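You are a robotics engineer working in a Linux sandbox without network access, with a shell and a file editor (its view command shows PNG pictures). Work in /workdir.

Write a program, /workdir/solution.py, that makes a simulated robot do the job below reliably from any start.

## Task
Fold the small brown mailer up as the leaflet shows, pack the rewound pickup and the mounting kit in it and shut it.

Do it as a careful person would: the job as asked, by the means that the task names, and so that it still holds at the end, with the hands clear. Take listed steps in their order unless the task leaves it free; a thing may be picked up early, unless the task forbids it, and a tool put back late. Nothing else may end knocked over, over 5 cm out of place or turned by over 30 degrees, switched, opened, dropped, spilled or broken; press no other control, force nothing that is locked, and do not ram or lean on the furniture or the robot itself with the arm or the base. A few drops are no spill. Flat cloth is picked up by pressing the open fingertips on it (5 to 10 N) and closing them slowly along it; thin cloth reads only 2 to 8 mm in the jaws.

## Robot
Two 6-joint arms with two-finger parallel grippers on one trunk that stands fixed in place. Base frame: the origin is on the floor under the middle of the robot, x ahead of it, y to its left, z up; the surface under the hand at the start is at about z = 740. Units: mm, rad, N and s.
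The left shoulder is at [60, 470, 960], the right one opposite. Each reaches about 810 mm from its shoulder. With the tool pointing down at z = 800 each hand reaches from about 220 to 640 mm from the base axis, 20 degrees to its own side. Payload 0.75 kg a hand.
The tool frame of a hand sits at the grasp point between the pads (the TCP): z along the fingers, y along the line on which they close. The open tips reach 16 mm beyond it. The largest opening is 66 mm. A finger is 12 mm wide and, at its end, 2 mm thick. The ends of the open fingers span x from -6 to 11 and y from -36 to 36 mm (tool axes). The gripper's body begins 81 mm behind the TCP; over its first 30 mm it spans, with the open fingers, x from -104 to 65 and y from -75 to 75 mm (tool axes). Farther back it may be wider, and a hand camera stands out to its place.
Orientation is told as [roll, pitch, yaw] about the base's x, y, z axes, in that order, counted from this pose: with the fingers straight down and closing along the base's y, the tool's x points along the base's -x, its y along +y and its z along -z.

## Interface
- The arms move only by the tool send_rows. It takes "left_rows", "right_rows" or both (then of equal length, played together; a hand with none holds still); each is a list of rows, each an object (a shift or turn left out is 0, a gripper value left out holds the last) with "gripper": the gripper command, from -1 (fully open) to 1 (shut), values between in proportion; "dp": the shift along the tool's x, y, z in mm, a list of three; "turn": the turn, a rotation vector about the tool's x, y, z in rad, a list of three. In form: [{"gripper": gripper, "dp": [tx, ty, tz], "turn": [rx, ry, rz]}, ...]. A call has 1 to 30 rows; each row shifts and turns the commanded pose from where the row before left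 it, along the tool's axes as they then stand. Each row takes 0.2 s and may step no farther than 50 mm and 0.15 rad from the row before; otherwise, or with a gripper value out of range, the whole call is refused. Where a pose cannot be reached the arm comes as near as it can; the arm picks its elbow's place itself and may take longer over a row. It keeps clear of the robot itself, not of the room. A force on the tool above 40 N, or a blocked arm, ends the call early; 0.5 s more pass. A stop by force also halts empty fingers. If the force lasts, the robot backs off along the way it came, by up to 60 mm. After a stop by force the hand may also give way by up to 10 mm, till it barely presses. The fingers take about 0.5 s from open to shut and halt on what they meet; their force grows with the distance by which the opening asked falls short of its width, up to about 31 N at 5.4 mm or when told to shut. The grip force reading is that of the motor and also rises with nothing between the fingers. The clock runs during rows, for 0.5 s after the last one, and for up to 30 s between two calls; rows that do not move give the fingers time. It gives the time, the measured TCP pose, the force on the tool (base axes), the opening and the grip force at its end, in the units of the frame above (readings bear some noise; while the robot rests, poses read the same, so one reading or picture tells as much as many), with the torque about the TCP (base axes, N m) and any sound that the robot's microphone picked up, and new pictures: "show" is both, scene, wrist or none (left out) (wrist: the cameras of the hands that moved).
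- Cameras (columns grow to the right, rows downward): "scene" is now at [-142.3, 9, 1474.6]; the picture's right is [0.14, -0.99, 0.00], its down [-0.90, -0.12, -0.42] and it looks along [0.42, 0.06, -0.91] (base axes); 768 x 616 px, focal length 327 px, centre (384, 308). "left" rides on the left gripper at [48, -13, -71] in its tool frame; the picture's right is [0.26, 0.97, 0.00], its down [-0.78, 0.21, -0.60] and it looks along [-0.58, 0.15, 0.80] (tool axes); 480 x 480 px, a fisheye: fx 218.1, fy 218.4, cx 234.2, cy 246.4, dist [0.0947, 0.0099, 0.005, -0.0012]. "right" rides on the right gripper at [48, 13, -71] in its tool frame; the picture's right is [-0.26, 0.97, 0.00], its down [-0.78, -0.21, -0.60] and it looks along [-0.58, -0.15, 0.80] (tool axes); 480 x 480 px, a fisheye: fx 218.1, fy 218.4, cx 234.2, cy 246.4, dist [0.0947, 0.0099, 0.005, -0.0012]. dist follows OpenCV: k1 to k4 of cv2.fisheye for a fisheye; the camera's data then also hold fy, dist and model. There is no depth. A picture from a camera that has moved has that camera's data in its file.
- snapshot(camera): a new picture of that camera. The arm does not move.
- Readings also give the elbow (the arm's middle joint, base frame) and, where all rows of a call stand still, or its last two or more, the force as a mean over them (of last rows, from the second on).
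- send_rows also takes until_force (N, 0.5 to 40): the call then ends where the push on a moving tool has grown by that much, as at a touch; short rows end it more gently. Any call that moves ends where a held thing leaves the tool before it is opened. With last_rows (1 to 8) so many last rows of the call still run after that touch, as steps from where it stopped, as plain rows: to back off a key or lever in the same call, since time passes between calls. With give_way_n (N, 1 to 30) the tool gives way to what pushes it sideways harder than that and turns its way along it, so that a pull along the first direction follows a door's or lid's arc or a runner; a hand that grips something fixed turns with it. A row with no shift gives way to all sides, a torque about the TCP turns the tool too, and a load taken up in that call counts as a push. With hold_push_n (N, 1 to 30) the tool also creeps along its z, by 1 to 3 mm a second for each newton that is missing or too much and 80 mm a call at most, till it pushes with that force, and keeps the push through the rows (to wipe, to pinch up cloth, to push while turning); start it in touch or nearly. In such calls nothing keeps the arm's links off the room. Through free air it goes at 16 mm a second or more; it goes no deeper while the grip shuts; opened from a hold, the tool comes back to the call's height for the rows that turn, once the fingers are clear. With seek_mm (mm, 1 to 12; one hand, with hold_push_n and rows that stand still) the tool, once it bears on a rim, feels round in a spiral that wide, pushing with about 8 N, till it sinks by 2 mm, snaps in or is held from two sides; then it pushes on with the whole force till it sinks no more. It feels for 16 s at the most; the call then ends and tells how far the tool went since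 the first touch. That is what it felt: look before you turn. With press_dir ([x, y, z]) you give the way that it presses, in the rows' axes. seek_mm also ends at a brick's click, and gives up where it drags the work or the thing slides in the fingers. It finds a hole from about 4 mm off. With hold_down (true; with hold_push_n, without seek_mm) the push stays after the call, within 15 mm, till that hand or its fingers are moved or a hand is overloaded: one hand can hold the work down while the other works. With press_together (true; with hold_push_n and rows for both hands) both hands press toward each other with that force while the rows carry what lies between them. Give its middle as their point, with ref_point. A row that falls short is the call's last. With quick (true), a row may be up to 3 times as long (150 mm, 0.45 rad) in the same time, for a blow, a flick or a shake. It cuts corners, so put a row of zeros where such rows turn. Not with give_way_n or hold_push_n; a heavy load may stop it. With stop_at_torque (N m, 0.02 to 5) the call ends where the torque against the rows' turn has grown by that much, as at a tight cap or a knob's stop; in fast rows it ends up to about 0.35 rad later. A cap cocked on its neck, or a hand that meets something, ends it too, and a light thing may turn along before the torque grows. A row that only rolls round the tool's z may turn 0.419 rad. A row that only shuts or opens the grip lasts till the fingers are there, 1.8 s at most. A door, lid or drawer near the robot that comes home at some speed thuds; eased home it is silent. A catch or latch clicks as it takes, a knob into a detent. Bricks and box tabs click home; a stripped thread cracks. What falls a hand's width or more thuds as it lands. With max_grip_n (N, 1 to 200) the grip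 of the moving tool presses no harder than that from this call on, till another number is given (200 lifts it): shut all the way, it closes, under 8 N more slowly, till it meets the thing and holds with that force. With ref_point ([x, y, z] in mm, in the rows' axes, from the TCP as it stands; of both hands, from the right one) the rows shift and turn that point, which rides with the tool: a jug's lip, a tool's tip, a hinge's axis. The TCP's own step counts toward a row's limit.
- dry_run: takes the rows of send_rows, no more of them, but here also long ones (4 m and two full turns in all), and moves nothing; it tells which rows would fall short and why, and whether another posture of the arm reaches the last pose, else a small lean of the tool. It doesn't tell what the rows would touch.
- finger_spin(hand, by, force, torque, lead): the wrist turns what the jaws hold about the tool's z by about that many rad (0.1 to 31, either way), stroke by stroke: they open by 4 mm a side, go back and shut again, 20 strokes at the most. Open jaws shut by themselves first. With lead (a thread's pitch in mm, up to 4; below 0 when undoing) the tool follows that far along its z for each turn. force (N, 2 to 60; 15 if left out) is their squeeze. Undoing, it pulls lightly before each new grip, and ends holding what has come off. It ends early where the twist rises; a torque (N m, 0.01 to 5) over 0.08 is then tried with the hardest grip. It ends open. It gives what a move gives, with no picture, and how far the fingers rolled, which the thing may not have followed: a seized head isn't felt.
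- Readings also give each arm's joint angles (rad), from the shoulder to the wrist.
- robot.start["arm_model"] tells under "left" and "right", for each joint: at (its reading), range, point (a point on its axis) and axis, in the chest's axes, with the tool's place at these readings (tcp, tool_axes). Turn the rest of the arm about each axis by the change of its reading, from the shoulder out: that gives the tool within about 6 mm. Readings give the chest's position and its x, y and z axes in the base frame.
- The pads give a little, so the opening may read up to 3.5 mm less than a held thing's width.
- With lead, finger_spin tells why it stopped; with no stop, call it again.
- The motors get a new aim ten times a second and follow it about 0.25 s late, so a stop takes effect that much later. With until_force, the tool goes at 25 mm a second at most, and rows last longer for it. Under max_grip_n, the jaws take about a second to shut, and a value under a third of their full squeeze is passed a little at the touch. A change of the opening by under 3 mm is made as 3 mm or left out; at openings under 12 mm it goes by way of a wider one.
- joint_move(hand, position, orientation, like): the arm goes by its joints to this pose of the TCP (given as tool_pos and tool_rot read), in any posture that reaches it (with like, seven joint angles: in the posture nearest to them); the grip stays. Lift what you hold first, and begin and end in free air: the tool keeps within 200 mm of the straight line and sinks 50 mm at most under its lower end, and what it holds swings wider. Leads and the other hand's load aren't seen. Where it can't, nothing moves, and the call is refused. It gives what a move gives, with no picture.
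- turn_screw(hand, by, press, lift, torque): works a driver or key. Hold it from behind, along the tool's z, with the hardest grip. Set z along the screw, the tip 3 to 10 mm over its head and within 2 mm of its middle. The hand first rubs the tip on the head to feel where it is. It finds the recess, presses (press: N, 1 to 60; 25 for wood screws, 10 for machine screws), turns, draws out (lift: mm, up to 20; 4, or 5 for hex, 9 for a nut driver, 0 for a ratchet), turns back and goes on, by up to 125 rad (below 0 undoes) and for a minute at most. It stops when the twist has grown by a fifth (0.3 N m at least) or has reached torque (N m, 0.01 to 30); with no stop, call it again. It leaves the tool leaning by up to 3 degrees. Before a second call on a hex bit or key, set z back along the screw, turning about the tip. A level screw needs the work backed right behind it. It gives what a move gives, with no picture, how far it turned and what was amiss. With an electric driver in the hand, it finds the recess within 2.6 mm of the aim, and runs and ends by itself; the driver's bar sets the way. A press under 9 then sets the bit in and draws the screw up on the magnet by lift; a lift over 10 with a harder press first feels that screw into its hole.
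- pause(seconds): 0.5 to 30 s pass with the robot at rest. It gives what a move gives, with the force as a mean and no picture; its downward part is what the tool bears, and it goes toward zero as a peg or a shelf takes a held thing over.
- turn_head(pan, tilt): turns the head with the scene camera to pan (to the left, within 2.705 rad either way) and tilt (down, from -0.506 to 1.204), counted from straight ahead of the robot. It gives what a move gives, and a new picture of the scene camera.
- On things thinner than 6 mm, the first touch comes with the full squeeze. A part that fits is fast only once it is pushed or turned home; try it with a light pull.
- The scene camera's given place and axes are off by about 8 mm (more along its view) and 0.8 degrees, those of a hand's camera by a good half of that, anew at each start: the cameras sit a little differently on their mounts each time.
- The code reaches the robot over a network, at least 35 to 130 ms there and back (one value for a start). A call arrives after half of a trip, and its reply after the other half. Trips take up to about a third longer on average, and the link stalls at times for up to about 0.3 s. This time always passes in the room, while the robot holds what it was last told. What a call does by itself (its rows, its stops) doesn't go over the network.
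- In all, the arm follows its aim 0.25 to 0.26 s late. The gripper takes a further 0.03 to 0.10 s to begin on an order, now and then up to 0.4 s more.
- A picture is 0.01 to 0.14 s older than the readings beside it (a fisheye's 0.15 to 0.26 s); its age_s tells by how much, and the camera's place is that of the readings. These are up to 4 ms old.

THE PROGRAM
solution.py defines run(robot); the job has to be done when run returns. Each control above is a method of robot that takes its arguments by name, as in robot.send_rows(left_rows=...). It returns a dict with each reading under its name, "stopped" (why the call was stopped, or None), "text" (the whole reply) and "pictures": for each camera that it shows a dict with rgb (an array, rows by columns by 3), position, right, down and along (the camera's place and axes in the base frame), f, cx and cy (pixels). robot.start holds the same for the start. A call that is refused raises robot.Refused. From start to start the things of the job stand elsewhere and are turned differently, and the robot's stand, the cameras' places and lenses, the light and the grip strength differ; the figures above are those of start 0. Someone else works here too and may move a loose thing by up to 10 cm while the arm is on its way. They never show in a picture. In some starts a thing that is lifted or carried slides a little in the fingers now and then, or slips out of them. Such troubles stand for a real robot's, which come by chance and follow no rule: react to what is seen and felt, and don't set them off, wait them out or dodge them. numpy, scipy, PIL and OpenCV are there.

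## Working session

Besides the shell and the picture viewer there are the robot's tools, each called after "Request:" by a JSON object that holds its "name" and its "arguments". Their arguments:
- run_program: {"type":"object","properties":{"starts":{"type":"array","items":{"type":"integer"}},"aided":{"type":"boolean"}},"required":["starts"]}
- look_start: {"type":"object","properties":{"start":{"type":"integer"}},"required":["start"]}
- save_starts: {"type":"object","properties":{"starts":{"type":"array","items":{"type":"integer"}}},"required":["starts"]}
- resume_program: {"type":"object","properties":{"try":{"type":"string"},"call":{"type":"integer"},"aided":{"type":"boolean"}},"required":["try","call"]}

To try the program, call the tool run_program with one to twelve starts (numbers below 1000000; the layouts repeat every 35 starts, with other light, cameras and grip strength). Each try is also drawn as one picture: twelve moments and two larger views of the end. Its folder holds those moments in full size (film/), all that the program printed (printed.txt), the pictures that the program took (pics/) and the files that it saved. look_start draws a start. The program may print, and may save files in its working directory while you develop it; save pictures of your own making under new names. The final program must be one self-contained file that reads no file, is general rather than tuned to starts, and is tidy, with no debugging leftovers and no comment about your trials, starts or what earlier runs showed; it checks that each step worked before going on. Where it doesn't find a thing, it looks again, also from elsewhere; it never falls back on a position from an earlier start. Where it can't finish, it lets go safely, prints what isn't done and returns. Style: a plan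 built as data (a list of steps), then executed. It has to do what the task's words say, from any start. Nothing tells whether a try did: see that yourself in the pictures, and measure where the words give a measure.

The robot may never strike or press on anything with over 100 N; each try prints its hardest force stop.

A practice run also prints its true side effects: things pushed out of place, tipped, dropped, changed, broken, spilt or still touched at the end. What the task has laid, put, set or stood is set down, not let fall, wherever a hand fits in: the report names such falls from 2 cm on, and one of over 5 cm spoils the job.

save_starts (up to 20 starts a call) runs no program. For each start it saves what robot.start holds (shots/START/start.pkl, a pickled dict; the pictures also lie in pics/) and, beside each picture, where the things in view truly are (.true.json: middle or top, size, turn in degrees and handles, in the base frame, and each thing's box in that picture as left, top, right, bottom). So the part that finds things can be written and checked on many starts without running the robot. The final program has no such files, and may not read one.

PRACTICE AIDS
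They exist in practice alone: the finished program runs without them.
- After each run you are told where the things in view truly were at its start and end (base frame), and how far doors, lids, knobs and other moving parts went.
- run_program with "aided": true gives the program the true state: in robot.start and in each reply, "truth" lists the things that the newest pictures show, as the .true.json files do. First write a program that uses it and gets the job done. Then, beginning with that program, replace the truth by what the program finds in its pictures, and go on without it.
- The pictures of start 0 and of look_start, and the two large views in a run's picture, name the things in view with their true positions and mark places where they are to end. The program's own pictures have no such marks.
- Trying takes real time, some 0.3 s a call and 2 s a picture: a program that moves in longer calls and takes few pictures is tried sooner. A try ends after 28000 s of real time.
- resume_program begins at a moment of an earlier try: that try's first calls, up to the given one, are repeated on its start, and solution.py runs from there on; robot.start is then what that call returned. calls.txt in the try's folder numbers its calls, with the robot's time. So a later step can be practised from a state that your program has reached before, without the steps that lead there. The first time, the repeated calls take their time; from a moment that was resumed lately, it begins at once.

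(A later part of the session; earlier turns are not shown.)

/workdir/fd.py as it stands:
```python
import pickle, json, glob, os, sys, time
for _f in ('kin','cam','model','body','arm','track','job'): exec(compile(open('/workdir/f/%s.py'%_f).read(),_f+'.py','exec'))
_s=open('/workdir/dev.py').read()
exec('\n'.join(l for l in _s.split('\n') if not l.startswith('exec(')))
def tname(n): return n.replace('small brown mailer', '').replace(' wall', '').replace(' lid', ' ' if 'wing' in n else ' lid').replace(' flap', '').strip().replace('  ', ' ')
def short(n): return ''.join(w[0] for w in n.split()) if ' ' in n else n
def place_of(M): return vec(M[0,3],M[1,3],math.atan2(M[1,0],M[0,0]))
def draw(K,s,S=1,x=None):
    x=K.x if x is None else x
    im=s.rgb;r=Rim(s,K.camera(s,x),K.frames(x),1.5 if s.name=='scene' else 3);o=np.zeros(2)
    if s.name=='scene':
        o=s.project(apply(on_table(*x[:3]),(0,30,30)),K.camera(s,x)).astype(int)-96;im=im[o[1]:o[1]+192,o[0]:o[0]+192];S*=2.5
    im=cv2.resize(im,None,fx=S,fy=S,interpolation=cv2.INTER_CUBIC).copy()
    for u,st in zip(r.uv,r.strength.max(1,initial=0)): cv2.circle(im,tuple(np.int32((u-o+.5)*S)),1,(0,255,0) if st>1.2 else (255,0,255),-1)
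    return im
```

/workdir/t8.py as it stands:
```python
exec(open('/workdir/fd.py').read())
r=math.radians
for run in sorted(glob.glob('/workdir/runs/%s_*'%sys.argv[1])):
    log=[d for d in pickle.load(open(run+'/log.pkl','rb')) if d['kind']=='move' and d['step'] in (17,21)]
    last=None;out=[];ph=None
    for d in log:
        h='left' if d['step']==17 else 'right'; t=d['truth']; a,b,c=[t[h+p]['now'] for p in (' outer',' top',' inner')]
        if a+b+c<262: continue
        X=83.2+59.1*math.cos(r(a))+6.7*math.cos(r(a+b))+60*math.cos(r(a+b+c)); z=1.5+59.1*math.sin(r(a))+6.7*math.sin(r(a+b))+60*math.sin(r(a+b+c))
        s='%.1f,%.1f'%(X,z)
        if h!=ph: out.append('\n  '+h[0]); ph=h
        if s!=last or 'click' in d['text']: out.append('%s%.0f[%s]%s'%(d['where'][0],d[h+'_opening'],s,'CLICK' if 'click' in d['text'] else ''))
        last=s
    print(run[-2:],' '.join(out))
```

```bash
cd /workdir; python3 t8.py 066 | cut -c1-700; ./sh_ 066_start42 454 476 | cut -c1-130;  ./sh_ 066_start42 516 535 | cut -c1-130
```

```text
41 
  l s15[70.3,3.2] s15[70.4,3.2] s9[77.0,2.9] s10[77.0,1.7]CLICK s14[75.8,1.9] 
  r s16[69.6,3.1] s14[70.5,3.1] s14[70.6,3.1] s16[77.0,2.8] s24[75.4,3.0] r24[75.2,3.0] v24[75.1,3.0] p0[73.9,3.0] p0[73.7,3.0] p0[73.7,2.9] p0[73.5,2.9] p0[73.4,3.0] r0[73.3,3.0] s0[73.2,3.0] s18[73.1,3.1] l18[72.8,3.1] h18[72.7,3.1] s18[72.6,3.1] r18[72.0,3.2] c0[71.5,3.2] c0[71.0,3.2] s17[76.9,2.8] s14[77.0,2.5] s11[77.0,1.8]CLICK s17[77.0,1.6] s24[75.7,1.7]
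42 
  l s16[75.1,3.0] s9[77.0,2.7] s9[77.0,2.2] s15[76.6,2.1] s15[75.7,2.1] s9[77.0,2.0] s15[75.8,1.9] p0[75.8,1.5]CLICK p0[75.8,1.3] 
  r s16[69.7,3.1] s8[77.0,2.9] s9[77.0,2.8] s15[75.5,3.0] s24[75.2,3.0] p0[73.8,3.0] p0[73.5,2.9] p0[73.3,3.0] r0[73.2,3.0] s0[73.1,3.1] s18[73.0,3.1] s18[72.8,3.1] l18[72.7,3.1] l18[72.6,3.1] h18[72.5,3.1] s18[72.4,3.1] r18[71.7,3.2] c0[71.3,3.2] s17[76.9,2.8] s14[76.9,2.3] s10[76.9,1.8]CLICK s24[75.8,1.8]
47 
  l s16[69.6,3.2] s9[77.0,2.8] s9[77.0,2.7] s15[75.7,2.4] s24[75.8,2.3] r24[76.1,2.3] v24[76.2,2.3] p0[75.8,2.2] p0[75.8,1.6]CLICK p0[75.8,1.3] p0[75.7,1.3] 
  r s16[69.8,3.1] s9[77.0,2.9] s9[77.0,2.8] s14[75.4,3.0] s24[75.2,3.0] p0[73.7,3.0] p0[73.4,2.9] p0[73.3,3.0] r0[73.2,3.0] s0[73.0,3.1] s18[72.9,3.1] s18[72.8,3.1] s18[72.7,3.1] l18[72.6,3.1] h18[72.4,3.1] s18[72.3,3.1] r18[72.6,3.1] s18[77.0,2.8] s15[76.9,2.6] s10[77.0,1.7]CLICK s16[77.0,1.6] s24[75.8,1.7]
48 
  l s15[69.2,3.2] s15[69.4,3.2] s16[69.5,3.2] s15[75.0,3.0] s9[77.0,2.9] s9[77.0,2.8] s15[75.5,3.0] s24[75.4,3.0] v24[75.3,3.0] p0[74.9,3.0] p0[74.8,3.0] p0[74.9,3.0] p0[74.8,3.0] s18[74.7,3.0] l18[74.8,3.0] s0[74.5,3.0] s0[74.4,3.0] s0[74.3,3.0] s0[74.2,3.0] r0[74.3,3.0] l0[73.2,3.1] h0[73.1,3.1] c0[73.0,3.1] c0[72.8,3.1] s16[75.3,3.0] s9[77.0,2.8] s10[76.9,1.8] s16[75.8,1.9] s9[77.1,1.9] s9[76.9,1.8] s15[75.7,2.0] p0[75.7,1.5]CLICK p0[75.7,1.3] p0[75.8,1.3] 
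  r s15[71.3,3.1] s13[72.5,3.1] s9[77.0,1.7]CLICK s15[75.8,1.8]
49 
  l s16[69.5,3.2] s9[77.0,2.8] s9[76.9,2.7] s15[75.5,3.0] s24[75.4,3.0] r24[75.3,3.0] p0[74.9,3.0] p0[74.8,3.0] s18[74.7,3.0] l18[74.8,3.0] s0[74.5,3.0] s0[74.4,3.0] s0[74.3,3.0] s0[74.2,3.0] r0[74.3,3.0] r0[73.3,3.1] l0[73.2,3.1] h0[73.1,3.1] c0[73.0,3.1] c0[72.8,3.1] w0[72.9,3.1] w0[72.8,3.1] w0[72.7,3.1] c0[72.6,3.1]
52 
  l s15[70.1,3.2] s14[71.6,3.2] s16[72.3,3.1] s16[72.8,3.1] s9[77.0,2.8] s9[76.9,2.8] s15[75.5,3.0] v24[75.4,3.0] p0[75.0,3.0] p0[75.1,3.0] p0[75.0,3.0] p0[74.9,3.0] p0[75.0,3.0] r0[74.9,3.0] s0[74.8,3.0] l18[75.0,3.0] s0[74.8,3.0] s0[74.7,3.0] s0[74.6,3.0] s0[74.5,3.0] s0[74.4,3.0] s0[74.3,3.0] s0[74.2,3.0] s0[74.1,3.0] l0[72.9,3.1] h0[72.8,3.1] c0[72.7,3.1] s16[71.1,3.2] s11[75.5,3.0] s11[75.7,3.0] s14[75.8,3.0] s14[75.7,3.0] s9[76.9,2.9] s9[77.0,2.7] s15[75.8,2.3] s24[75.7,2.2] r24[76.0,2.2] v24[76.1,2.2] p0[75.8,2.1] p0[75.8,1.5]CLICK p0[75.8,1.3] p0[75.8,1.2] p0[75.8,1.3] 
  r s15[69.8,3.1] s15[69.9,3.1] s14[71.3,3.1] s14[71.9,3.1] s17[72.3,3.1] s9[77.0,2.8] s15[75.5,3.0] s24[75.4,3.0] p0[74.0,3.0] p0[73.9,2.9] p0[73.8,2.9] p0[73.7,2.9] p0[73.6,3.0] r0[73.5,3.0] s0[73.2,3.1] s18[73.1,3.1] s18[73.0,3.1] s18[72.9,3.1] l18[72.8,3.1] h18[72.7,3.1] s18[72.6,3.1] r18[72.7,3.1] s17[76.9,2.9] s18[77.0,2.8] s11[77.0,2.1] s17[77.0,1.8] s10[77.0,1.8]CLICK s24[75.8,1.8]
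55 
  l s17[71.2,3.2] r17[71.1,3.2] s13[71.9,3.2] s14[72.2,3.1] s16[70.3,3.2] s16[72.7,3.1] s9[77.0,2.9] s9[76.9,2.8] s15[75.6,3.0] s24[75.5,3.0] p0[75.0,3.0] p0[75.1,3.0] p0[75.0,3.0] p0[74.9,3.0] l18[75.0,3.0] s0[74.8,3.0] s0[74.7,3.0] s0[74.6,3.0] l0[73.4,3.1] h0[73.3,3.1] w0[73.2,3.1] w0[73.1,3.1] c0[72.9,3.1]
56 
  l s15[69.6,3.2] s15[70.6,3.2] s15[75.5,3.0] s9[76.9,2.9] s9[77.0,1.8] s15[75.8,1.9] p0[75.8,1.5]CLICK p0[75.8,1.2] p0[75.7,1.1] p0[75.8,1.3] 
  r s15[74.4,3.0] r15[74.3,2.9] s16[74.4,2.9] s10[76.9,2.6] s10[76.9,2.4] s16[77.0,2.1] s24[75.7,2.0] r24[75.6,2.0] v24[75.5,2.0] p0[75.7,2.0] p0[75.7,1.6]CLICK p0[75.8,1.2] p0[75.8,1.1] p0[75.8,1.2]
58 
  l s9[76.8,4.1] s15[72.9,4.6]
59 
  l s14[71.4,3.2] s12[74.1,3.0] s15[71.7,3.2] s15[74.1,3.0] s9[77.0,2.9] s15[75.6,3.0] s24[75.5,3.0] r24[75.4,3.0] p0[75.0,3.0] p0[75.1,3.0] p0[75.0,3.0] p0[75.1,3.0] p0[74.9,3.0] r0[74.8,3.0] s16[70.7,3.2] s9[77.0,2.8] s10[77.0,1.7]CLICK s16[76.3,1.8] s24[75.8,1.8] 
  r s18[69.2,3.2] s15[69.6,3.1] s15[69.7,3.1] s17[75.4,2.9] s24[75.4,3.0] r24[75.1,3.0] p0[74.1,3.0] p0[73.9,2.9] p0[73.8,2.9] p0[73.7,2.9] p0[73.7,3.0] r0[73.6,3.0] s0[73.5,3.0] s18[73.3,3.0] s18[73.1,3.1] l18[73.0,3.1] h18[72.8,3.1] c0[71.8,3.1] c0[71.3,3.2] w0[71.2,3.1] w0[71.1,3.1] w0[71.0,3.1] r0[70.8,3.1] s0[70.7,3.2]
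60 
  l s15[69.4,3.2] r15[69.5,3.2] s15[70.1,3.2] s15[70.3,3.2] s15[70.4,3.2] s15[71.6,3.2] s9[76.9,3.0] s9[76.9,2.9] s15[75.5,3.0] s24[75.4,3.0] s16[72.1,3.2] s9[76.9,2.9] s9[77.0,2.0] s15[76.9,1.9] s15[75.8,2.0] s9[77.1,2.0] s9[77.0,2.0] s15[76.5,2.0] s24[75.7,2.0] p0[75.8,2.0] p0[75.8,1.6]CLICK p0[75.7,1.3] p0[75.8,1.2] p0[75.7,1.3] 
  r s16[71.8,3.1] s10[77.0,2.8] s10[77.0,2.5] s15[75.8,2.3] s24[75.7,2.2] r24[76.1,2.1] v24[76.4,2.1] p0[75.7,2.1] p0[75.7,1.5]CLICK p0[75.7,1.2] p0[75.8,1.2] p0[75.8,1.3]
79 
  l s14[71.5,3.2] s14[72.0,3.1] s16[73.1,3.1] s16[73.8,3.1] s9[77.0,2.4] s9[76.9,1.8]CLICK s15[75.8,1.9] 
  r s17[71.2,3.1] r17[71.1,3.1] s17[71.0,3.1] s8[77.0,2.9] s9[76.9,1.7]CLICK s16[76.5,1.7] s24[75.7,1.7]
  454 crease_top:18 r at 125 -5 81 err -1 -0 1 F -7 11 -7 op 0 | rbe=87 ro=50 rt=58 | 390 8 -88 
  455 seat_side:3 r at 129 -6 84 err -1 -1 0 F 3 -2 -8 op 40 | | 390 8 -88 
  456 ws r at 109 -5 52 err -0 -1 1 F 9 -10 6 op 40 | ri=34 rt=75 | 390 8 -88 
  457 ws r at 92 -4 56 err -0 -0 1 F -0 3 -6 op 40 | ro=62 rt=72 | 390 8 -88 
  458 ws r at 80 -3 58 err 1 -1 -0 F 3 -2 -8 op 37 | ro=76 rt=67 | 390 8 -88 
  459 ws r at 72 -2 55 err -0 -1 1 F 11 -11 3 op 37 | ro=84 rt=70 | 390 8 -88 
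  460 ws r at 71 -1 47 err -1 -1 1 F 11 -10 4 op 37 | ri=37 rt=83 | 390 8 -88 
  461 ws r at 70 2 38 err -2 1 5 F 15 -10 6 op 38 | ri=59 rt=78 | 390 8 -88 
  462 ws r at 72 -2 16 err -2 -0 2 F 13 -8 5 op 37 | ro=89 rt=98 | 392 10 -87 
  463 seat_side:7 r at 77 -2 18 err -3 -4 -2 F -4 3 -11 op 16 | ri=98 rt=74 | 390 7 -88 1
  464 seat_side:8 r at 77 -3 18 err -4 -4 -1 F -18 8 -9 op 16 | | 390 7 -88 1
  465 seat_side:10 r at 76 -1 16 err -5 -2 6 F 7 -9 10 op 17 | | 390 8 -88 
  466 seat_side:11 r at 76 0 15 err -4 -1 5 F 4 -4 3 op 16 | | 390 8 -88 
  467 seat_side:7 r at 77 0 17 err -2 -3 -3 F 0 -1 -12 op 16 | | 390 6 -89 1
  468 seat_side:8 r at 80 -0 18 err -0 -2 -1 F -16 8 -9 op 8 | ri=110 rt=70 | 390 6 -88 
  469 seat_side:10 r at 80 1 17 err -2 1 7 F 8 -8 13 op 9 | rbe=90 | 391 8 -88 
  470 seat_side:11 r at 80 1 12 err -0 1 1 F 3 -1 1 op 15 | | 391 8 -88 
  471 seat_side:14 r at 80 1 80 err -0 0 0 F 2 -2 -8 op 24 | | 391 7 -88 
  472 ready:5 r at 190 -17 122 err -0 -0 2 F -8 12 -5 op 24 | | 391 8 -88 
L 475 view_side:7 sr share 0.96 off 0.8 -0.9 0.2° lt 79/85~4 li 101/94~3 rt 73/70~15
  476 press_side:3 r at 79 -2 84 err 1 -1 -1 F 13 -8 3 op 0 | ri=107 | 391 7 -88 
  516 crease_top:17 | rfe=99 ro=56 | 390 8 -88 
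  517 crease_top:18 r at 126 -1 79 err -0 -1 -1 F -6 11 -8 op 0 | rfe=86 ri=64 ro=46 rt=48 | 390 7 -88 
  518 seat_side:3 r at 129 -1 83 err -1 -1 -0 F 2 -1 -7 op 40 | | 390 7 -88 
  519 ws r at 110 -1 51 err 0 -1 -0 F 8 -9 5 op 40 | rt=53 | 390 7 -88 
  520 ws r at 93 0 54 err 0 -0 -0 F 1 -1 -7 op 40 | ro=58 | 390 7 -88 
  521 ws r at 80 1 58 err 0 -0 0 F 3 -2 -7 op 37 | rfe=88 ro=76 | 390 7 -88 
  522 ws r at 73 2 53 err 1 0 -1 F 12 -12 2 op 37 | ro=82 | 390 7 -88 
  523 ws r at 72 2 46 err 0 -1 0 F 13 -10 4 op 34 | ri=68 rt=61 | 390 7 -88 
  524 ws r at 72 4 34 err -0 1 1 F 14 -8 4 op 34 | ri=82 ro=87 | 390 8 -88 
  525 ws r at 82 3 18 err 6 6 4 F 19 -7 8 op 34 | ri=89 rt=79 | 394 12 -85 
  526 seat_side:7 r at 83 3 24 err 0 5 3 F 3 1 -9 op 17 | ri=110 ro=90 rt=70 | 393 10 -85 2
  527 seat_side:8 r at 81 3 25 err -2 5 5 F -6 6 8 op 14 | ri=105 rt=75 | 393 9 -85 3
!! 528 seat_side:10  ['heard: click']
  528 seat_side:10 r at 79 3 20 err -4 7 11 F 6 -1 10 op 10 | ri=100 rt=80 | 394 10 -85 2
  529 seat_side:11 r at 82 2 18 err -2 6 8 F 5 1 5 op 16 | | 394 11 -85 2
  530 seat_side:14 r at 82 5 79 err 1 2 -1 F 3 -0 -9 op 24 | | 390 8 -87 1
  531 ready:5 r at 191 -11 120 err -1 0 0 F -8 12 -5 op 24 | | 389 8 -88 
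L 534 roll_side:15 sr share 0.96 off -0.6 -0.7 0.2° lt 74/85~4 li 102/94~3 rt 84/80~2
```

```bash
cd /workdir && wc -l f/*.py && cat mk && cat f/skills.py
```

```text
  242 f/arm.py
   26 f/body.py
   31 f/cam.py
  158 f/dev.py
   99 f/job.py
  120 f/kin.py
   37 f/model.py
   72 f/plan.py
  832 f/skills.py
  304 f/track.py
 1921 total
#!/usr/bin/env python3
"""mk [final] [-r RUN_startN STEP]... [-s STOP] [-a ATTEMPTS]: builds solution.py from f/; -r embeds the state before that step and prints the call for resume_program"""
import sys, pickle, glob, base64, py_compile
a = sys.argv[1:]; states = []
opt = lambda k, d: int(a[a.index(k) + 1]) if k in a else d
for i in range(len(a)):
    if a[i] == '-r':
        run = sorted(glob.glob('/workdir/runs/' + a[i + 1]))[0]
        d = [d for d in pickle.load(open(run + '/log.pkl', 'rb')) if d['kind'] == 'state' and d['step'] == int(a[i + 2])][-1]
        states.append(base64.b64encode(d['state'])); print('resume', run.split('/')[-1], d['call'])
s = ''.join(open('/workdir/f/%s.py' % f).read() for f in 'kin cam model body arm track job skills plan'.split())
if 'final' not in a:
    s += open('/workdir/f/dev.py').read() + '\nSTATE = %r\nSTOP, ATTEMPTS = %d, %d\n' % (states, opt('-s', 99), opt('-a', 3))
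open('/workdir/solution.py', 'w').write(s); py_compile.compile('/workdir/solution.py', doraise=True)


OUT, BACK, UP = EX, EY, EZ
OTHER = {"left": "right", "right": "left"}
SQUARE = -math.pi / 2
STATION_Y = 18.0
BOARD_ASIDE_Y = -345.0
SET_TIME = 10.0
SIDE_PARTS = (" outer", " top", " inner")


def cos(degrees):
    return math.cos(math.radians(degrees))


def sin(degrees):
    return math.sin(math.radians(degrees))


def lean(out=0.0, back=0.0):
    """The fingers' direction when the hand leans outward and toward the lid by these angles."""
    a = math.hypot(out, back) + 1e-9
    return -vec(out / a * sin(a), back / a * sin(a), cos(a))


def own(job, hand, v):
    """A direction told in the mailer's frame, with X toward the hand's own side."""
    return job.box[:3, :3] @ (np.asarray(v, float) * vec(-SIDE[hand], 1, 1))


def put(job, hand, point, z, x, finger=None, opening=0.0):
    """The tool's pose with its tip, or that of the finger on one side, at a point told as for own()."""
    R = aim(own(job, hand, z), own(job, hand, x))
    tip = TIP if finger is None else TIP + EY * np.sign(R[:, 1] @ own(job, hand, finger)) * opening / 2
    return at(R, job.box[:3, 3] + own(job, hand, point), tip)


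def drawn_back(T, distance):
    return moved(T, -T[:3, 2] * distance)


def parking(hand):
    return at(aim(-EZ, -EY * SIDE[hand]), (330, 480 * SIDE[hand], 930))


def park(job, hand):
    let_go(job, hand)
    if gap(job.arms[hand].goal, parking(hand))[0] > 45:
        job.travel(hand, parking(hand), grip=-1)


def ready(job, hand, x):
    """Brings a hand beside the mailer, rolled for what comes next, where its camera sees that side."""
    let_go(job, hand)
    T = put(job, hand, (190, -10, 120), lean(20), x)
    if max(np.divide(gap(job.arms[hand].goal, T), (15, 0.1))) > 1:
        job.travel(hand, T)


def inspect(job, hand, x, shift=3.0):
    ready(job, hand, x)
    job.look(hand, shift=shift)


def overview(job, hand, x, y):
    """Brings a hand to where its camera sees a place on the table from above."""
    R = aim(vec(0, -0.3 * SIDE[hand], -1), EY * SIDE[hand])
    job.travel(hand, at(R, (np.clip(x, 330, 440), np.clip(y * SIDE[hand] + 120, 100, 480) * SIDE[hand], 900)), grip=-1)


def find(job, name, centre, reach, floor=0.0):
    """Looks for a thing with the scene camera, and then with the right hand's."""
    for camera in ("scene", "right"):
        if camera == "right":
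            overview(job, camera, *centre[:2])
        place, fit = job.spot(job.shoot(camera)[0], name, centre, reach, floor=floor)
        if fit > THINGS[name].enough:
            job.places[name] = place
            return place
    raise Setback("the %s wasn't found" % name)


def survey(job):
    for hand in SIDE:
        job.sync(hand, parking(hand))
    cameras = ["left", "scene"] if job.attempt else ["scene"]
    if job.attempt:
        overview(job, "left", 380, 100 * job.attempt)
    shots, fresh = job.shoot(*cameras), job.tracker.state()
    job.tracker.hunt(shots[0], (380, 150, SQUARE), 260, 1.2)
    if job.tracker.update(shots, tries=6) < 0.5:
        job.tracker.restore(fresh)
        raise Setback("the flat mailer wasn't found")
    find(job, "board", (400, -170, 0), 230)
    job.note_clutter(shots[-1])


def viewpoint(job, hand, R, shot):
    """The place from which a hand, turned this way, sees most of the blank from near by."""
    arm, rim = job.arms[hand], apply(job.box, RIM_POINT[~RIM_CREASE][::5])
    far_limit = job.room_ahead(100, 300) - 55

    def worth(T):
        corners = apply(T, hull_corners(hand))
        if corners[:, 0].max() > far_limit or corners[:, 2].min() < TABLE + 60 or not arm.can_take(T, 55):
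            return 0.0
        points = apply(inv(T @ arm.mount), rim)
        uv = shot.pixels(points)
        return np.sum((shot.within(uv) & (uv[:, 1] < 225)) / np.maximum(np.linalg.norm(points, axis=1), 200))

    poses = [at(R, (x, y * SIDE[hand], z)) for x, y, z in lattice((380, 140, 850), (90, 200, 25), (30, 40, 25))]
    best = max(poses, key=worth)
    return best if worth(best) > 0.04 else None


def calibrate(job, hand):
    """Learns where the arm truly is from its camera's views of the flat blank."""
    views = [(15, 0, OUT), (30, -20, OUT), (45, 5, -BACK), (5, 15, -BACK), (45, 0, -OUT), (40, -10, BACK), (5, -20, BACK)]
    park(job, OTHER[hand])
    job.look()
    mirror, lens = rot(EZ, SQUARE) @ np.diag([-SIDE[hand], 1, 1]), View(job.robot.start["pictures"][hand])
    tracker, before, good = job.tracker, job.tracker.state(), 0
    for out, back, x in views[job.attempt:] + views[:job.attempt]:
        T = viewpoint(job, hand, aim(mirror @ lean(out, back), mirror @ x), lens)
        if T is None:
            continue
        job.travel(hand, T, grip=-1)
        guess, shots = tracker.state(), job.shoot(hand)
        if tracker.update(shots, tries=10 if good < 2 else 2) > 0.55:
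            good += 1
        else:
            tracker.restore(guess)
            job.look()
    if good < 4:
        tracker.restore(before)
        raise Setback("the %s camera's views don't fit the mailer" % hand)


def slide(job, hand, A, B, top):
    """Presses the open fingertips on something flat and draws it from A to B, poses at the table's level."""
    job.follow(hand, [moved(A, EZ * (top + 15))], step=15)
    job.follow(hand, [moved(A, EZ * top)], step=5)
    touch = job.arms[hand].now()[2, 3] - A[2, 3]
    beyond = unit(B[:3, 3] - A[:3, 3]) * 6
    path = [moved(A, EZ * (touch - 2)), moved(B, EZ * (touch - 2) + beyond)]
    job.follow(hand, path, step=10, push=-EZ * 9)
    job.follow(hand, [moved(B, EZ * (top + 70))], step=25)


def free_spot(job, R):
    """The point near the board's middle where the open fingertips have most room between the goods."""
    board = on_table(*job.places["board"])

    def room(point):
        tips, rooms = point + np.outer((-34, 34), R[:, 1]), [18.0]
        for name in ("kit", "pickup"):
            if name in job.places:
                local = np.abs(apply(inv(on_table(*job.places[name])), tips))[:, :2]
                size = vec(THINGS[name].length + 10, THINGS[name].width) / 2
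                rooms.append(np.linalg.norm(np.maximum(local - size, 0), axis=1).min())
        return min(rooms) - 0.1 * np.linalg.norm(point - board[:3, 3])

    return max((apply(board, (0, y, 0)) for y in range(-60, 61, 3)), key=room)


def shift_board(job, goal, within):
    arm = job.arms["right"]
    for _ in range(4):
        park(job, "right")
        place = find(job, "board", job.places["board"], 130)
        turn = 0.0 if len(goal) < 3 else wrap(2 * (goal[2] - place[2])) / 2
        if math.dist(place[:2], goal[:2]) < within and abs(turn) < 0.2:
            return
        job.places = {"board": place}
        for name in {"kit", "pickup"} - job.packed:
            find(job, name, place, 170, floor=THINGS["board"].height)
        carry = on_table(*goal[:2], place[2] + turn) @ inv(on_table(*place))
        axes = [aim(vec(-0.1, 0.2, -1), on_table(*place)[:3, 1] * s) for s in (1, -1)]
        choices = [at(R, free_spot(job, R)) for R in axes]
        choices = [A for A in choices if arm.can_take(A, 15) and arm.can_take(carry @ A, 15)]
        need(choices, "the board is out of reach")
        A = min(choices, key=lambda A: abs(arm.joints(A)[5]))
        job.travel("right", moved(A, EZ * 55), grip=-1)
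        job.board_home = place if job.board_home is None else job.board_home
        slide(job, "right", A, carry @ A, THINGS["board"].height)
        job.places["board"] = vec(*goal[:2], place[2] + turn)
    raise Setback("the board didn't go where it should")


def set_board_aside(job):
    shift_board(job, (min(400.0, job.room_ahead(BOARD_ASIDE_Y, 100) - 110), BOARD_ASIDE_Y), 20)


def station_x(job, flat):
    """How far out to work: as far as the front wall needs, but with the flat lid short of what stands there."""
    room = job.room_ahead(STATION_Y, 120)
    wanted = np.clip(room - 315, 385, 398)
    return np.clip(room - 278, 305, wanted) if flat else wanted


def station(job, flat=False):
    """Drags the unfinished mailer to where both hands can work on it."""
    goal = on_table(station_x(job, flat), STATION_Y, SQUARE)

    def press(hand, M, pin, height):
        R = aim(vec(0, -0.55 * SIDE[hand], -1), -EY * SIDE[hand])
        return at(R, apply(M, (-SIDE[hand] * pin[0], pin[1], height)))

    def reachable_pin(hand):
        pins = [(103, 80)] * flat + [(140, 0), (175, 0)]
        return next((pin for pin in pins if job.arms[hand].can_take(press(hand, job.box, pin, 2))), None)

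    for tries in range(6):
        distance, turn = gap(job.box, goal)
        if distance < 8 + 2 * tries and turn < 0.04 + 0.01 * tries:
            return
        for hand in SIDE:
            let_go(job, hand)
        pins = {hand: reachable_pin(hand) for hand in SIDE}
        P = lambda hand, M, height: press(hand, M, pins[hand], height)
        if all(pins.values()):
            for hand in SIDE:
                if gap(job.arms[OTHER[hand]].goal, P(hand, job.box, 30))[0] < 190:
                    park(job, OTHER[hand])
                job.travel(hand, P(hand, job.box, 30), grip=1)
            if job.look(*SIDE) > 12:
                continue
            job.trace({hand: line(job.arms[hand].goal, P(hand, job.box, 2), 6) for hand in SIDE})
            path = line(job.box, moved(goal, unit(goal[:3, 3] - job.box[:3, 3]) * 7), 8, 0.04)
            job.trace({hand: [P(hand, M, 3) for M in path] for hand in SIDE}, -EZ * 6)
            job.trace({hand: line(job.arms[hand].goal, P(hand, goal, 50), 20) for hand in SIDE})
            job.tracker.reset(PLACE, (*goal[:2, 3], SQUARE), (3, 3, 0.03))
            job.look(*SIDE, shift=9)
        else:
            hand = "left" if job.box[1, 3] > 0 else "right"
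            park(job, OTHER[hand])
            A = at(aim(vec(0, -0.3 * SIDE[hand], -1), -EY * SIDE[hand]), apply(job.box, (0, 45 * flat, 0)))
            shift = goal[:3, 3] + EY * max(50 - 20 * tries, 0) * SIDE[hand] - job.box[:3, 3]
            job.travel(hand, moved(A, EZ * 90), grip=-1)
            slide(job, hand, A, moved(A, shift), CARD)
            job.tracker.x[:2] += shift[:2] * 0.9
            job.look(hand, shift=20)
    raise Setback("the mailer didn't go where it should")


def centre_blank(job):
    job.look()
    station(job, flat=True)


def push_ahead(job):
    """With a fingertip at each ear of the standing back wall, pushes the blank out till its front is in easy reach."""
    def P(hand, off):
        return put(job, hand, (100, 46 - 20 * sin(job.fold(hand + " back ear")) - off, 16), lean(45, -10), -BACK)

    if job.attempt:
        job.look()
    x = station_x(job, False)
    if job.box[0, 3] > x - 12:
        return
    for hand in SIDE:
        ready(job, hand, -BACK)
    job.look(*SIDE)
    for hand in SIDE:
        job.travel(hand, drawn_back(P(hand, 12), 40), grip=1)
    job.trace({hand: line(job.arms[hand].goal, P(hand, 12), 12) for hand in SIDE})
    job.tracker.reset(PLACE, (x, job.box[1, 3], SQUARE), (5, 5, 0.03))
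    for off, back in ((0, 0), (15, 0), (15, 70)):
        job.trace({hand: line(job.arms[hand].goal, drawn_back(P(hand, off), back), 8 + off) for hand in SIDE})
    job.look(*SIDE, shift=6)
    need(job.box[0, 3] > x - 15, "the blank didn't go ahead")


PRESS_SPOTS = {
    "base, back": (69, 15, 47, 60),
    "base, front": (69, -27, 47, 46),
    "base, middle": (69, 0, 49, 30),
    "flap": (134, 0, 44, 60),
}


def hold_down(job, spot, hand="right"):
    """Presses the mailer on the table with two fingertips set apart."""
    if job.holds.get(hand) == spot:
        return
    X, Y, out, opening = PRESS_SPOTS[spot]
    if hand in job.holds:
        let_go(job, hand, 15)
    else:
        ready(job, hand, OUT)
    low = 5.5 * sin(out)
    P = lambda height: put(job, hand, (X, Y, height + low), lean(out), OUT)
    job.travel(hand, drawn_back(P(10), 25), grip=jaws(opening))
    need(job.look(OTHER[hand]) < 15, "the mailer has moved")
    job.follow(hand, [P(10), P(2)], step=6)
    job.holds[hand] = spot
    job.relax(hand, -EZ * 20)
    need(apply(job.arms[hand].now(), TIP)[2] < TABLE + 9 + low, "the hand didn't come down on the card")


def front_grip(job, hand):
    return put(job, hand, (38, -53, 48), lean(45), -OUT)


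def slide_box(job, hand, x, y):
    """With the front wall in the jaws, sets the box square at a place and holds it down there."""
    distance, turn = gap(job.box, on_table(x, y, SQUARE))
    if distance > 14 or turn > 0.07:
        job.tracker.reset(PLACE, (x, y, SQUARE), (6, 6, 0.03))
        job.follow(hand, [front_grip(job, hand)], step=8)
    job.relax(hand, -EZ * 10)


def hold_front(job, hand, x):
    if job.holds.get(hand) == "front wall":
        return
    inspect(job, hand, -OUT)
    job.travel(hand, moved(front_grip(job, hand), EZ * 40), grip=jaws(24))
    need(job.look(hand) < 12, "the mailer has moved")
    job.follow(hand, [front_grip(job, hand)], step=8)
    job.holds[hand] = "front wall"
    job.play({}, {hand: 1}, rest=3)
    slide_box(job, hand, x, STATION_Y)


def backstop_path(job, hand):
    P = lambda off: put(job, hand, (24, 58 + off, 38), lean(52, 29), OUT)
    return [moved(P(0), own(job, hand, (170, -20, 70))), moved(P(20), own(job, hand, (70, 0, 20))), P(15), P(-1)]


def let_go(job, hand, far=70.0):
    hold, arm = job.holds.pop(hand, None), job.arms[hand]
    if hold == "front wall":
        job.relax(hand)
        job.play({}, {hand: jaws(13)}, rest=1)
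        job.follow(hand, [drawn_back(moved(arm.goal, EZ * up), back) for up, back in ((15, 15), (20, 100))], step=15)
    elif hold in THINGS:
        if holding(job, hold):
            job.follow(hand, [moved(arm.goal, EZ * (TABLE + 105 - arm.goal[2, 3]))], step=15)
            job.travel(hand, moved(job.fetched_from, EZ * 80))
            job.follow(hand, [job.fetched_from], step=8)
< truncated lines 368-496 >
...ACK)

    steady(job, hand)
    for far in (95, 99, 104) if wall == "back" else (98, 104, 111):
        start = job.fold(wall)
        if start > 84.5:
            return
        job.travel(hand, drawn_back(P(start, 23), 50), grip=1)
        job.follow(hand, [P(start, 23), P(far, 7)], step=8)
        job.expect(wall, 85, 6)
        job.wait(3)
        job.follow(hand, [P(90, 23), drawn_back(P(90, 23), 50)], step=12)
        inspect(job, hand, BACK - OUT)
    need(job.fold(wall) > 80, "the wall doesn't stand upright")


def side_folds(job, hand):
    return np.cumsum([job.fold(hand + part) for part in SIDE_PARTS])


def astride_side(job, hand, X, z, out, front, opening=0.0):
    """The tool's pose with the tip of the inner finger at (X, z)."""
    return put(job, hand, (X, front / 5, z), lean(out, -front), -BACK, -OUT, opening)


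def work_side(job, hand, waypoints):
    for waypoint in waypoints:
        job.follow(hand, [astride_side(job, hand, *waypoint)], step=5, grip=jaws(waypoint[-1]), ramp=True)
        need(gap(job.arms[hand].now(), job.arms[hand].goal)[0] < 17, "the side wall is stuck")


def lift_side(job, hand):
    steady(job, hand)
    ready(job, hand, BACK)
    if hand == "left":
        hold_down(job, "base, middle")
    for _ in range(5):
        if side_folds(job, hand)[2] > 17:
            return
        job.expect(hand + " top", 3, 5)
        scoop(job, hand, hand + " inner", (205.7, -22), 60, BACK)
    raise Setback("the side flap didn't come up")


def crease_top(job, hand):
    """Raises the side with the shut fingers and presses their back on it, which sets the upper of its two folds."""
    P = lambda X, z, out: astride_side(job, hand, X, z, out, 0)
    outer, top, inner = side_folds(job, hand)
    if outer < 30:
        X = 89.2 + 59.1 * cos(outer) + 6.7 * cos(top) + 59 * cos(inner)
        z = max(59.1 * sin(outer) + 6.7 * sin(top) + 59 * sin(inner) - 23.5, 8)
        job.travel(hand, P(X + 30, z + 40, 40), grip=1)
        job.follow(hand, [P(X, z, 40)])
        job.follow(hand, [P(185, 13, 43), P(152, 19, 47), P(141, 42, 47), P(119, 62, 47), P(100, 68, 50)], step=7)
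        job.follow(hand, [P(84, 72, 56)], step=5)
    else:
        job.travel(hand, P(165, 70, 42), grip=1)
        job.follow(hand, [P(140, 30, 42), P(105, 50, 47), P(88, 60, 54)], step=7)
    work_side(job, hand, [(X, z, 58, 0, 0) for X, z in ((76, 68), (68, 62), (64, 58))])
    for inward, down in ((2, 15), (4, 27)):
        job.relax(hand, own(job, hand, (-inward, 0, -down)))
    job.wait(SET_TIME)
    job.follow(hand, [P(75, 72, 56), P(125, 80, 45)], step=8)


def seat_side(job, hand):
    """Takes the side between the jaws, stands it up and closes it, which brings its tab to the slot."""
    P = lambda *waypoint: astride_side(job, hand, *waypoint)
    job.travel(hand, P(112, 95, 35, 0, 40), grip=jaws(40))
    work_side(job, hand, [(92, 62, 35, 0, 40), (75, 66, 35, 3, 40), (62, 68, 32, 6, 38), (55, 62, 24, 10, 36),
                          (53, 50, 14, 14, 36), (53, 35, 6, 20, 36), (53, 14, 0, 26, 36)])
    for squeeze in (6, 14):
        job.follow(hand, [P(71, 20, -3, 26, 16)], step=4, grip=jaws(16), ramp=True)
        job.follow(hand, [P(75, 19, -3, 26, 10)], step=1, grip=1, rest=3, max_grip_n=squeeze)
        if not job.clicks:
            job.follow(hand, [P(75, 9, -3, 26, 10)], step=2)
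        job.follow(hand, [P(72, 10, -3, 26, 15)], step=1, grip=jaws(15), rest=3)
        if job.clicks:
            break
    job.follow(hand, [P(67, 14, 0, 26, 24), P(67, 80, 0, 26, 24)], step=10, grip=jaws(24), max_grip_n=200)


def press_side(job, hand):
    """Presses on top of the doubled wall, which drives its tab home."""
    P = lambda z: put(job, hand, (77.5, 0, z), lean(6, -20), OUT)
    job.travel(hand, P(85), grip=1)
    job.follow(hand, [P(70), P(59)], step=4)
    job.relax(hand, -EZ * 16)
    job.wait(1)
    job.follow(hand, [P(85)], step=10)


def view_side(job, hand):
    """Finds out how far a side is rolled; gives whether it stands."""
    parts = [hand + part for part in SIDE_PARTS]
    for part in parts:
        job.expect(part, 55, 32)
    ready(job, hand, -BACK)
    states = ((3, 3, 35), (5, 10, 58), (45, 10, 50), (50, 52, 40), (47, 35, 72), (90, 70, 108), (90, 83, 96))
    job.look(hand, shift=8, guesses=[dict(zip(parts, state)) for state in states])
    return job.fold(parts[0]) > 80


def roll_side(job, hand):
    """Raises a side, rolls it over the ears and locks it."""
    if job.attempt:
        view_side(job, hand)
        lift_side(job, hand)
    else:
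        job.clicks = 0
    for work in (crease_top, seat_side):
        if not job.clicks:
            work(job, hand)
    if not job.clicks and view_side(job, hand):
        press_side(job, hand)
    need(job.clicks, "the side's tab didn't click into its slot")
    for part, angle in zip(SIDE_PARTS + (" back ear", " front ear"), (90, 83, 96, 90, 90)):
        job.expect(hand + part, angle, 1)
    inspect(job, hand, -BACK, shift=5)


def fold_wing(job, hand, x):
    """Sweeps a wing of the standing lid round, well past square."""
    wing = hand + " wing"

    def P(angle):
        along, behind = OUT * cos(angle) - BACK * sin(angle), OUT * sin(angle) + BACK * cos(angle)
        hinge = vec(72, 51.5 + 94 * cos(job.fold("back")) + 35 * -sin(job.fold("lid")) - 2 - 3 * cos(angle) * (angle > 10), 94)
        return put(job, hand, hinge + along * 31 + behind * (2.5 + 4.5 * abs(cos(angle))), lean(58), -BACK)

    ready(job, hand, -BACK)
    hold_front(job, OTHER[hand], x)
    job.look(hand, shift=5)
    for far in (160, 168):
        if job.fold(wing) > 72:
            return
        start = min(job.fold(wing), 55) - 30
        job.travel(hand, drawn_back(P(start), 60), grip=1)
        job.follow(hand, [P(start)], step=12)
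        job.expect(wing, 60, 28)
        job.follow(hand, [P(angle) for angle in np.linspace(start, far, 14)[1:]], step=8)
        job.wait(SET_TIME)
        job.follow(hand, [P(angle) for angle in np.linspace(far, 75, 6)] + [drawn_back(P(75), 70)], step=15)
        job.expect("lid", job.fold("lid"), 4)
        inspect(job, hand, -BACK)
    need(job.fold(wing) > 65, "the wing didn't stay in")


def holding(job, name):
    return abs(job.arms["right"].opening - THINGS[name].width) < 6


def release(job, name):
    job.holds.pop("right", None)
    job.play({}, {"right": jaws(THINGS[name].width + 9)}, rest=2, max_grip_n=200)
    job.follow("right", [moved(job.arms["right"].goal, EZ * 25)], step=12)


def lies_within(T, place, half):
    return (np.abs(apply(inv(T), (*place[:2], TABLE))[:2]) < half).all()


def floor_at(job, place):
    """The height of what a thing at this place lies on."""
    if lies_within(job.box, place, (80, 50)):
        return CARD
    return THINGS["board"].height * lies_within(on_table(*job.places["board"]), place, (60, 80))


def in_box(job, X, Y, z):
    """The right hand's pose for goods in the box: it leans to the front to get past the lid."""
    return put(job, "right", (X, Y, z), lean(0, -20), BACK)


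def way_in(job, X):
    return [in_box(job, 130, -45, 90), in_box(job, X, -45, 88), in_box(job, X, 0, 86)]


def peer_into_box(job, name):
    """The thing's place in the box as the right hand sees it from above, or None."""
    place, fit = job.spot(job.shoot("right")[0], name, (*job.box[:2, 3], 0), (45, 70), floor=CARD)
    return place if fit > THINGS[name].enough * 0.8 else None


def grasp(job, name, place):
    """Takes a thing by its long sides, a little above the surface that the fingertips feel beside it."""
    hand, arm, thing, floor = "right", job.arms["right"], THINGS[name], floor_at(job, place)

    def grips(place):
        for s in (1, -1):
            along = on_table(*place)[:3, 0] * s
            yield at(aim(along * sin(20) - EZ * cos(20), along), (*place[:2], TABLE + floor))

    choices = [A for A in grips(place) if arm.can_take(A, 20)]
    need(choices, "the %s is out of reach" % name)
    A = max(choices, key=lambda A: A[:3, 0] @ vec(1, 0.3, 0))
    if floor != CARD:
        job.travel(hand, moved(A, EZ * 80), grip=jaws(thing.width + 26))
        place, fit = job.spot(job.shoot(hand)[0], name, place, 15, 0.2, floor)
        need(fit > thing.enough * 0.8, "the %s has moved" % name)
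        A = min(grips(place), key=lambda B: gap(A, B)[1])
    job.follow(hand, [moved(A, EZ * 30), moved(A, EZ * 8)], step=8, grip=jaws(thing.width + 22))
    job.follow(hand, [moved(A, -EZ * 4)], step=3)
    touch = arm.now()[2, 3] - A[2, 3]
    need(touch < 10, "the fingers came down on the %s" % name)
    job.fetched_from = moved(A, EZ * (touch + thing.grip_height))
    job.follow(hand, [job.fetched_from], step=3)
    job.settle(hand, 1.5, 2)
    job.holds[hand] = name
    job.play({}, {hand: 1}, rest=5, max_grip_n=thing.grip_force)
    need(holding(job, name), "the jaws missed the %s" % name)


def carry(job, name, move, *details, **options):
    move("right", *details, **options)
    need(holding(job, name), "the %s slipped out" % name)


def pack(job, name, X):
    """Sets a thing down on the floor of the box, lengthwise from front to back."""
    hand, thing, place = "right", THINGS[name], None
    if job.holds.get("left") == "front wall":
        slide_box(job, "left", 385, 0)
    ready(job, hand, -BACK)
    park(job, "left")
    job.look(hand, shift=5)
    way = way_in(job, X)
    if job.attempt:
        job.travel(hand, way[0], grip=jaws(thing.width + 22))
        job.follow(hand, way[1:], step=25)
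        place = peer_into_box(job, name)
        if place is None or name in job.packed:
            job.follow(hand, way[1::-1], step=25)
        if place is not None and name in job.packed:
            return
    job.packed.discard(name)
    if place is None:
        park(job, hand)
        grasp(job, name, find(job, name, (390, -200, 0), (170, 270), THINGS["board"].height))
        carry(job, name, job.follow, [moved(job.fetched_from, EZ * 75)], step=15)
        carry(job, name, job.travel, way[0])
        for T in way[1:]:
            carry(job, name, job.follow, [T], step=25)
    else:
        grasp(job, name, place)
    level = CARD + 2 + thing.grip_height
    carry(job, name, job.follow, [in_box(job, X, 4, level + 12)], step=10)
    carry(job, name, job.follow, [in_box(job, X, 4, level - 3)], step=4)
    release(job, name)
    job.packed.add(name)
    job.follow(hand, [in_box(job, X, -10, 76)], step=20)
    place = peer_into_box(job, name)
    job.follow(hand, way[1::-1], step=25)
    need(place is not None, "the %s doesn't lie in the box" % name)


def fold_tuck(job, x):
    """Pinches the tuck flap from the side, bends it square and brings the lid part of the way down."""
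    hand = "left"

    def P(lid, tuck, deep=9):
        way = lambda angle: vec(0, cos(job.fold("back") + angle), sin(job.fold("back") + angle))
        point = vec(66 - deep, 51.5, 1.5) + way(0) * 58.9 + way(lid) * 99.7 + way(lid + tuck) * 27
        return put(job, hand, point, way(lid + tuck) * sin(10) - OUT * cos(10), way(lid + tuck))

    if job.attempt:
        ready(job, hand, -BACK)
        hold_front(job, "right", x)
        job.look(hand, shift=5)
    lid, tuck = job.fold("lid"), job.fold("tuck")
    if tuck > 40:
        return
    job.travel(hand, P(lid, tuck, -60), grip=jaws(30))
    job.follow(hand, [P(lid, tuck)], step=10)
    job.settle(hand)
    job.play({}, {hand: 1}, rest=3)
    job.expect("lid", 18, 12)
    job.expect("tuck", 35, 20)
    job.follow(hand, [P(lid + (15 - lid) * t, tuck + (90 - tuck) * t) for t in np.linspace(0.09, 1, 11)], step=8)
    let_go(job, "right")
    job.follow(hand, [P(angle, 90) for angle in np.linspace(20, 50, 7)], step=6)
    job.wait(4)
    job.follow(hand, [P(angle, 25 + 1.3 * angle) for angle in np.linspace(46, 26, 4)], step=8)
    job.play({}, {hand: jaws(16)}, rest=1)
    job.follow(hand, [P(26, 59, -50)], step=12)
    ready(job, "right", -OUT)
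    job.look(*SIDE, shift=6)
    need(job.fold("tuck") > 35, "the tuck flap didn't stay bent")


def view_lid(job, *hands):
    """Finds out how far the lid is down; gives whether it is shut."""
    job.expect("lid", 65, 28)
    job.expect("tuck", 80, 22)
    job.look(*hands, shift=8, guesses=[{"lid": lid, "tuck": tuck} for lid, tuck in ((91, 88), (70, 103), (30, 55))])
    return job.fold("lid") > 86


def shut_lid(job):
    """With one hand behind the box, the other cages the lid's front corner and steers the flap inside."""
    hand, hinge, cage = "left", vec(-26, 51, 60.4), 41
    along, normal = lambda t: vec(0, -sin(t), cos(t)), lambda t: vec(0, cos(t), sin(t))

    def P(Y, z, lid):
        tip = vec(hinge[0], Y, z)
        tilt = next((t for t in range(60) if (tip + normal(t) * cage - hinge) @ normal(lid) > 0), 60)
        return put(job, hand, tip, lean(max(8, 18 - tilt / 2), -tilt), OUT, -BACK, cage)

    Q = lambda Y, z: put(job, hand, (hinge[0], Y, z), lean(12, -8), OUT, BACK, 60)
    ready(job, "right", -OUT)
    if job.attempt:
        ready(job, hand, OUT)
        if view_lid(job, *SIDE):
            return
    path = backstop_path(job, "right")
    job.travel("right", path[0], grip=1)
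    job.holds["right"] = "back wall"
    job.follow("right", path[1:], step=15)
    job.look(hand, shift=4)
    lid = job.fold("lid") + job.fold("back") - 88
    _, Y, z = hinge + along(lid) * 99.7 + along(lid + job.fold("tuck")) * 32
    job.travel(hand, moved(P(Y, z + 25, lid), own(job, hand, OUT) * 130), grip=jaws(cage))
    job.follow(hand, [P(Y, z + 25, lid)], step=35)
    job.expect("lid", 55, 18)
    job.expect("tuck", 72, 10)
    steering = ((-39, 123, 39), (-38, 106, 44), (-33, 96, 48), (-34, 83, 57), (-36, 75, 67), (-50, 71, 76))
    for waypoint in [(Y, z, lid)] + [waypoint for waypoint in steering if waypoint[1] < z]:
        job.follow(hand, [P(*waypoint)], step=4)
    job.follow(hand, [Q(-16, 71)], step=2, grip=jaws(60), ramp=True)
    job.follow(hand, [Q(-17, 60)], step=4)
    job.relax(hand, -EZ * 12)
    job.wait(SET_TIME)
    job.follow(hand, [Q(-17, 130)], step=12)
    ready(job, hand, OUT)
    ready(job, "right", OUT)
    need(view_lid(job, *SIDE), "the lid didn't stay shut")


def clear_boards_place(job):
    """Pushes the shut box to the left, out of the board's way."""
    hand = "right"
    for _ in range(3):
        short = job.board_home[1] + 205 - job.box[1, 3]
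        if short < 5:
            return
        park(job, "left")
        P = lambda X, z: put(job, hand, (X, 0, z), lean(35), -OUT)
        job.travel(hand, P(115, 70), grip=jaws(60))
        job.follow(hand, [P(100, 25)], step=15)
        job.follow(hand, [P(80 - short, 25)], step=10)
        job.follow(hand, [P(100 - short, 30), P(160 - short, 110)], step=25)
        job.tracker.x[:2] += own(job, hand, -OUT * (short + 5))[:2]
        job.look(hand, shift=12)


def put_board_back(job):
    shift_board(job, job.board_home, 18)


def stand_clear(job):
    for hand in SIDE:
        park(job, hand)
    need(view_lid(job), "the lid has come open")
```

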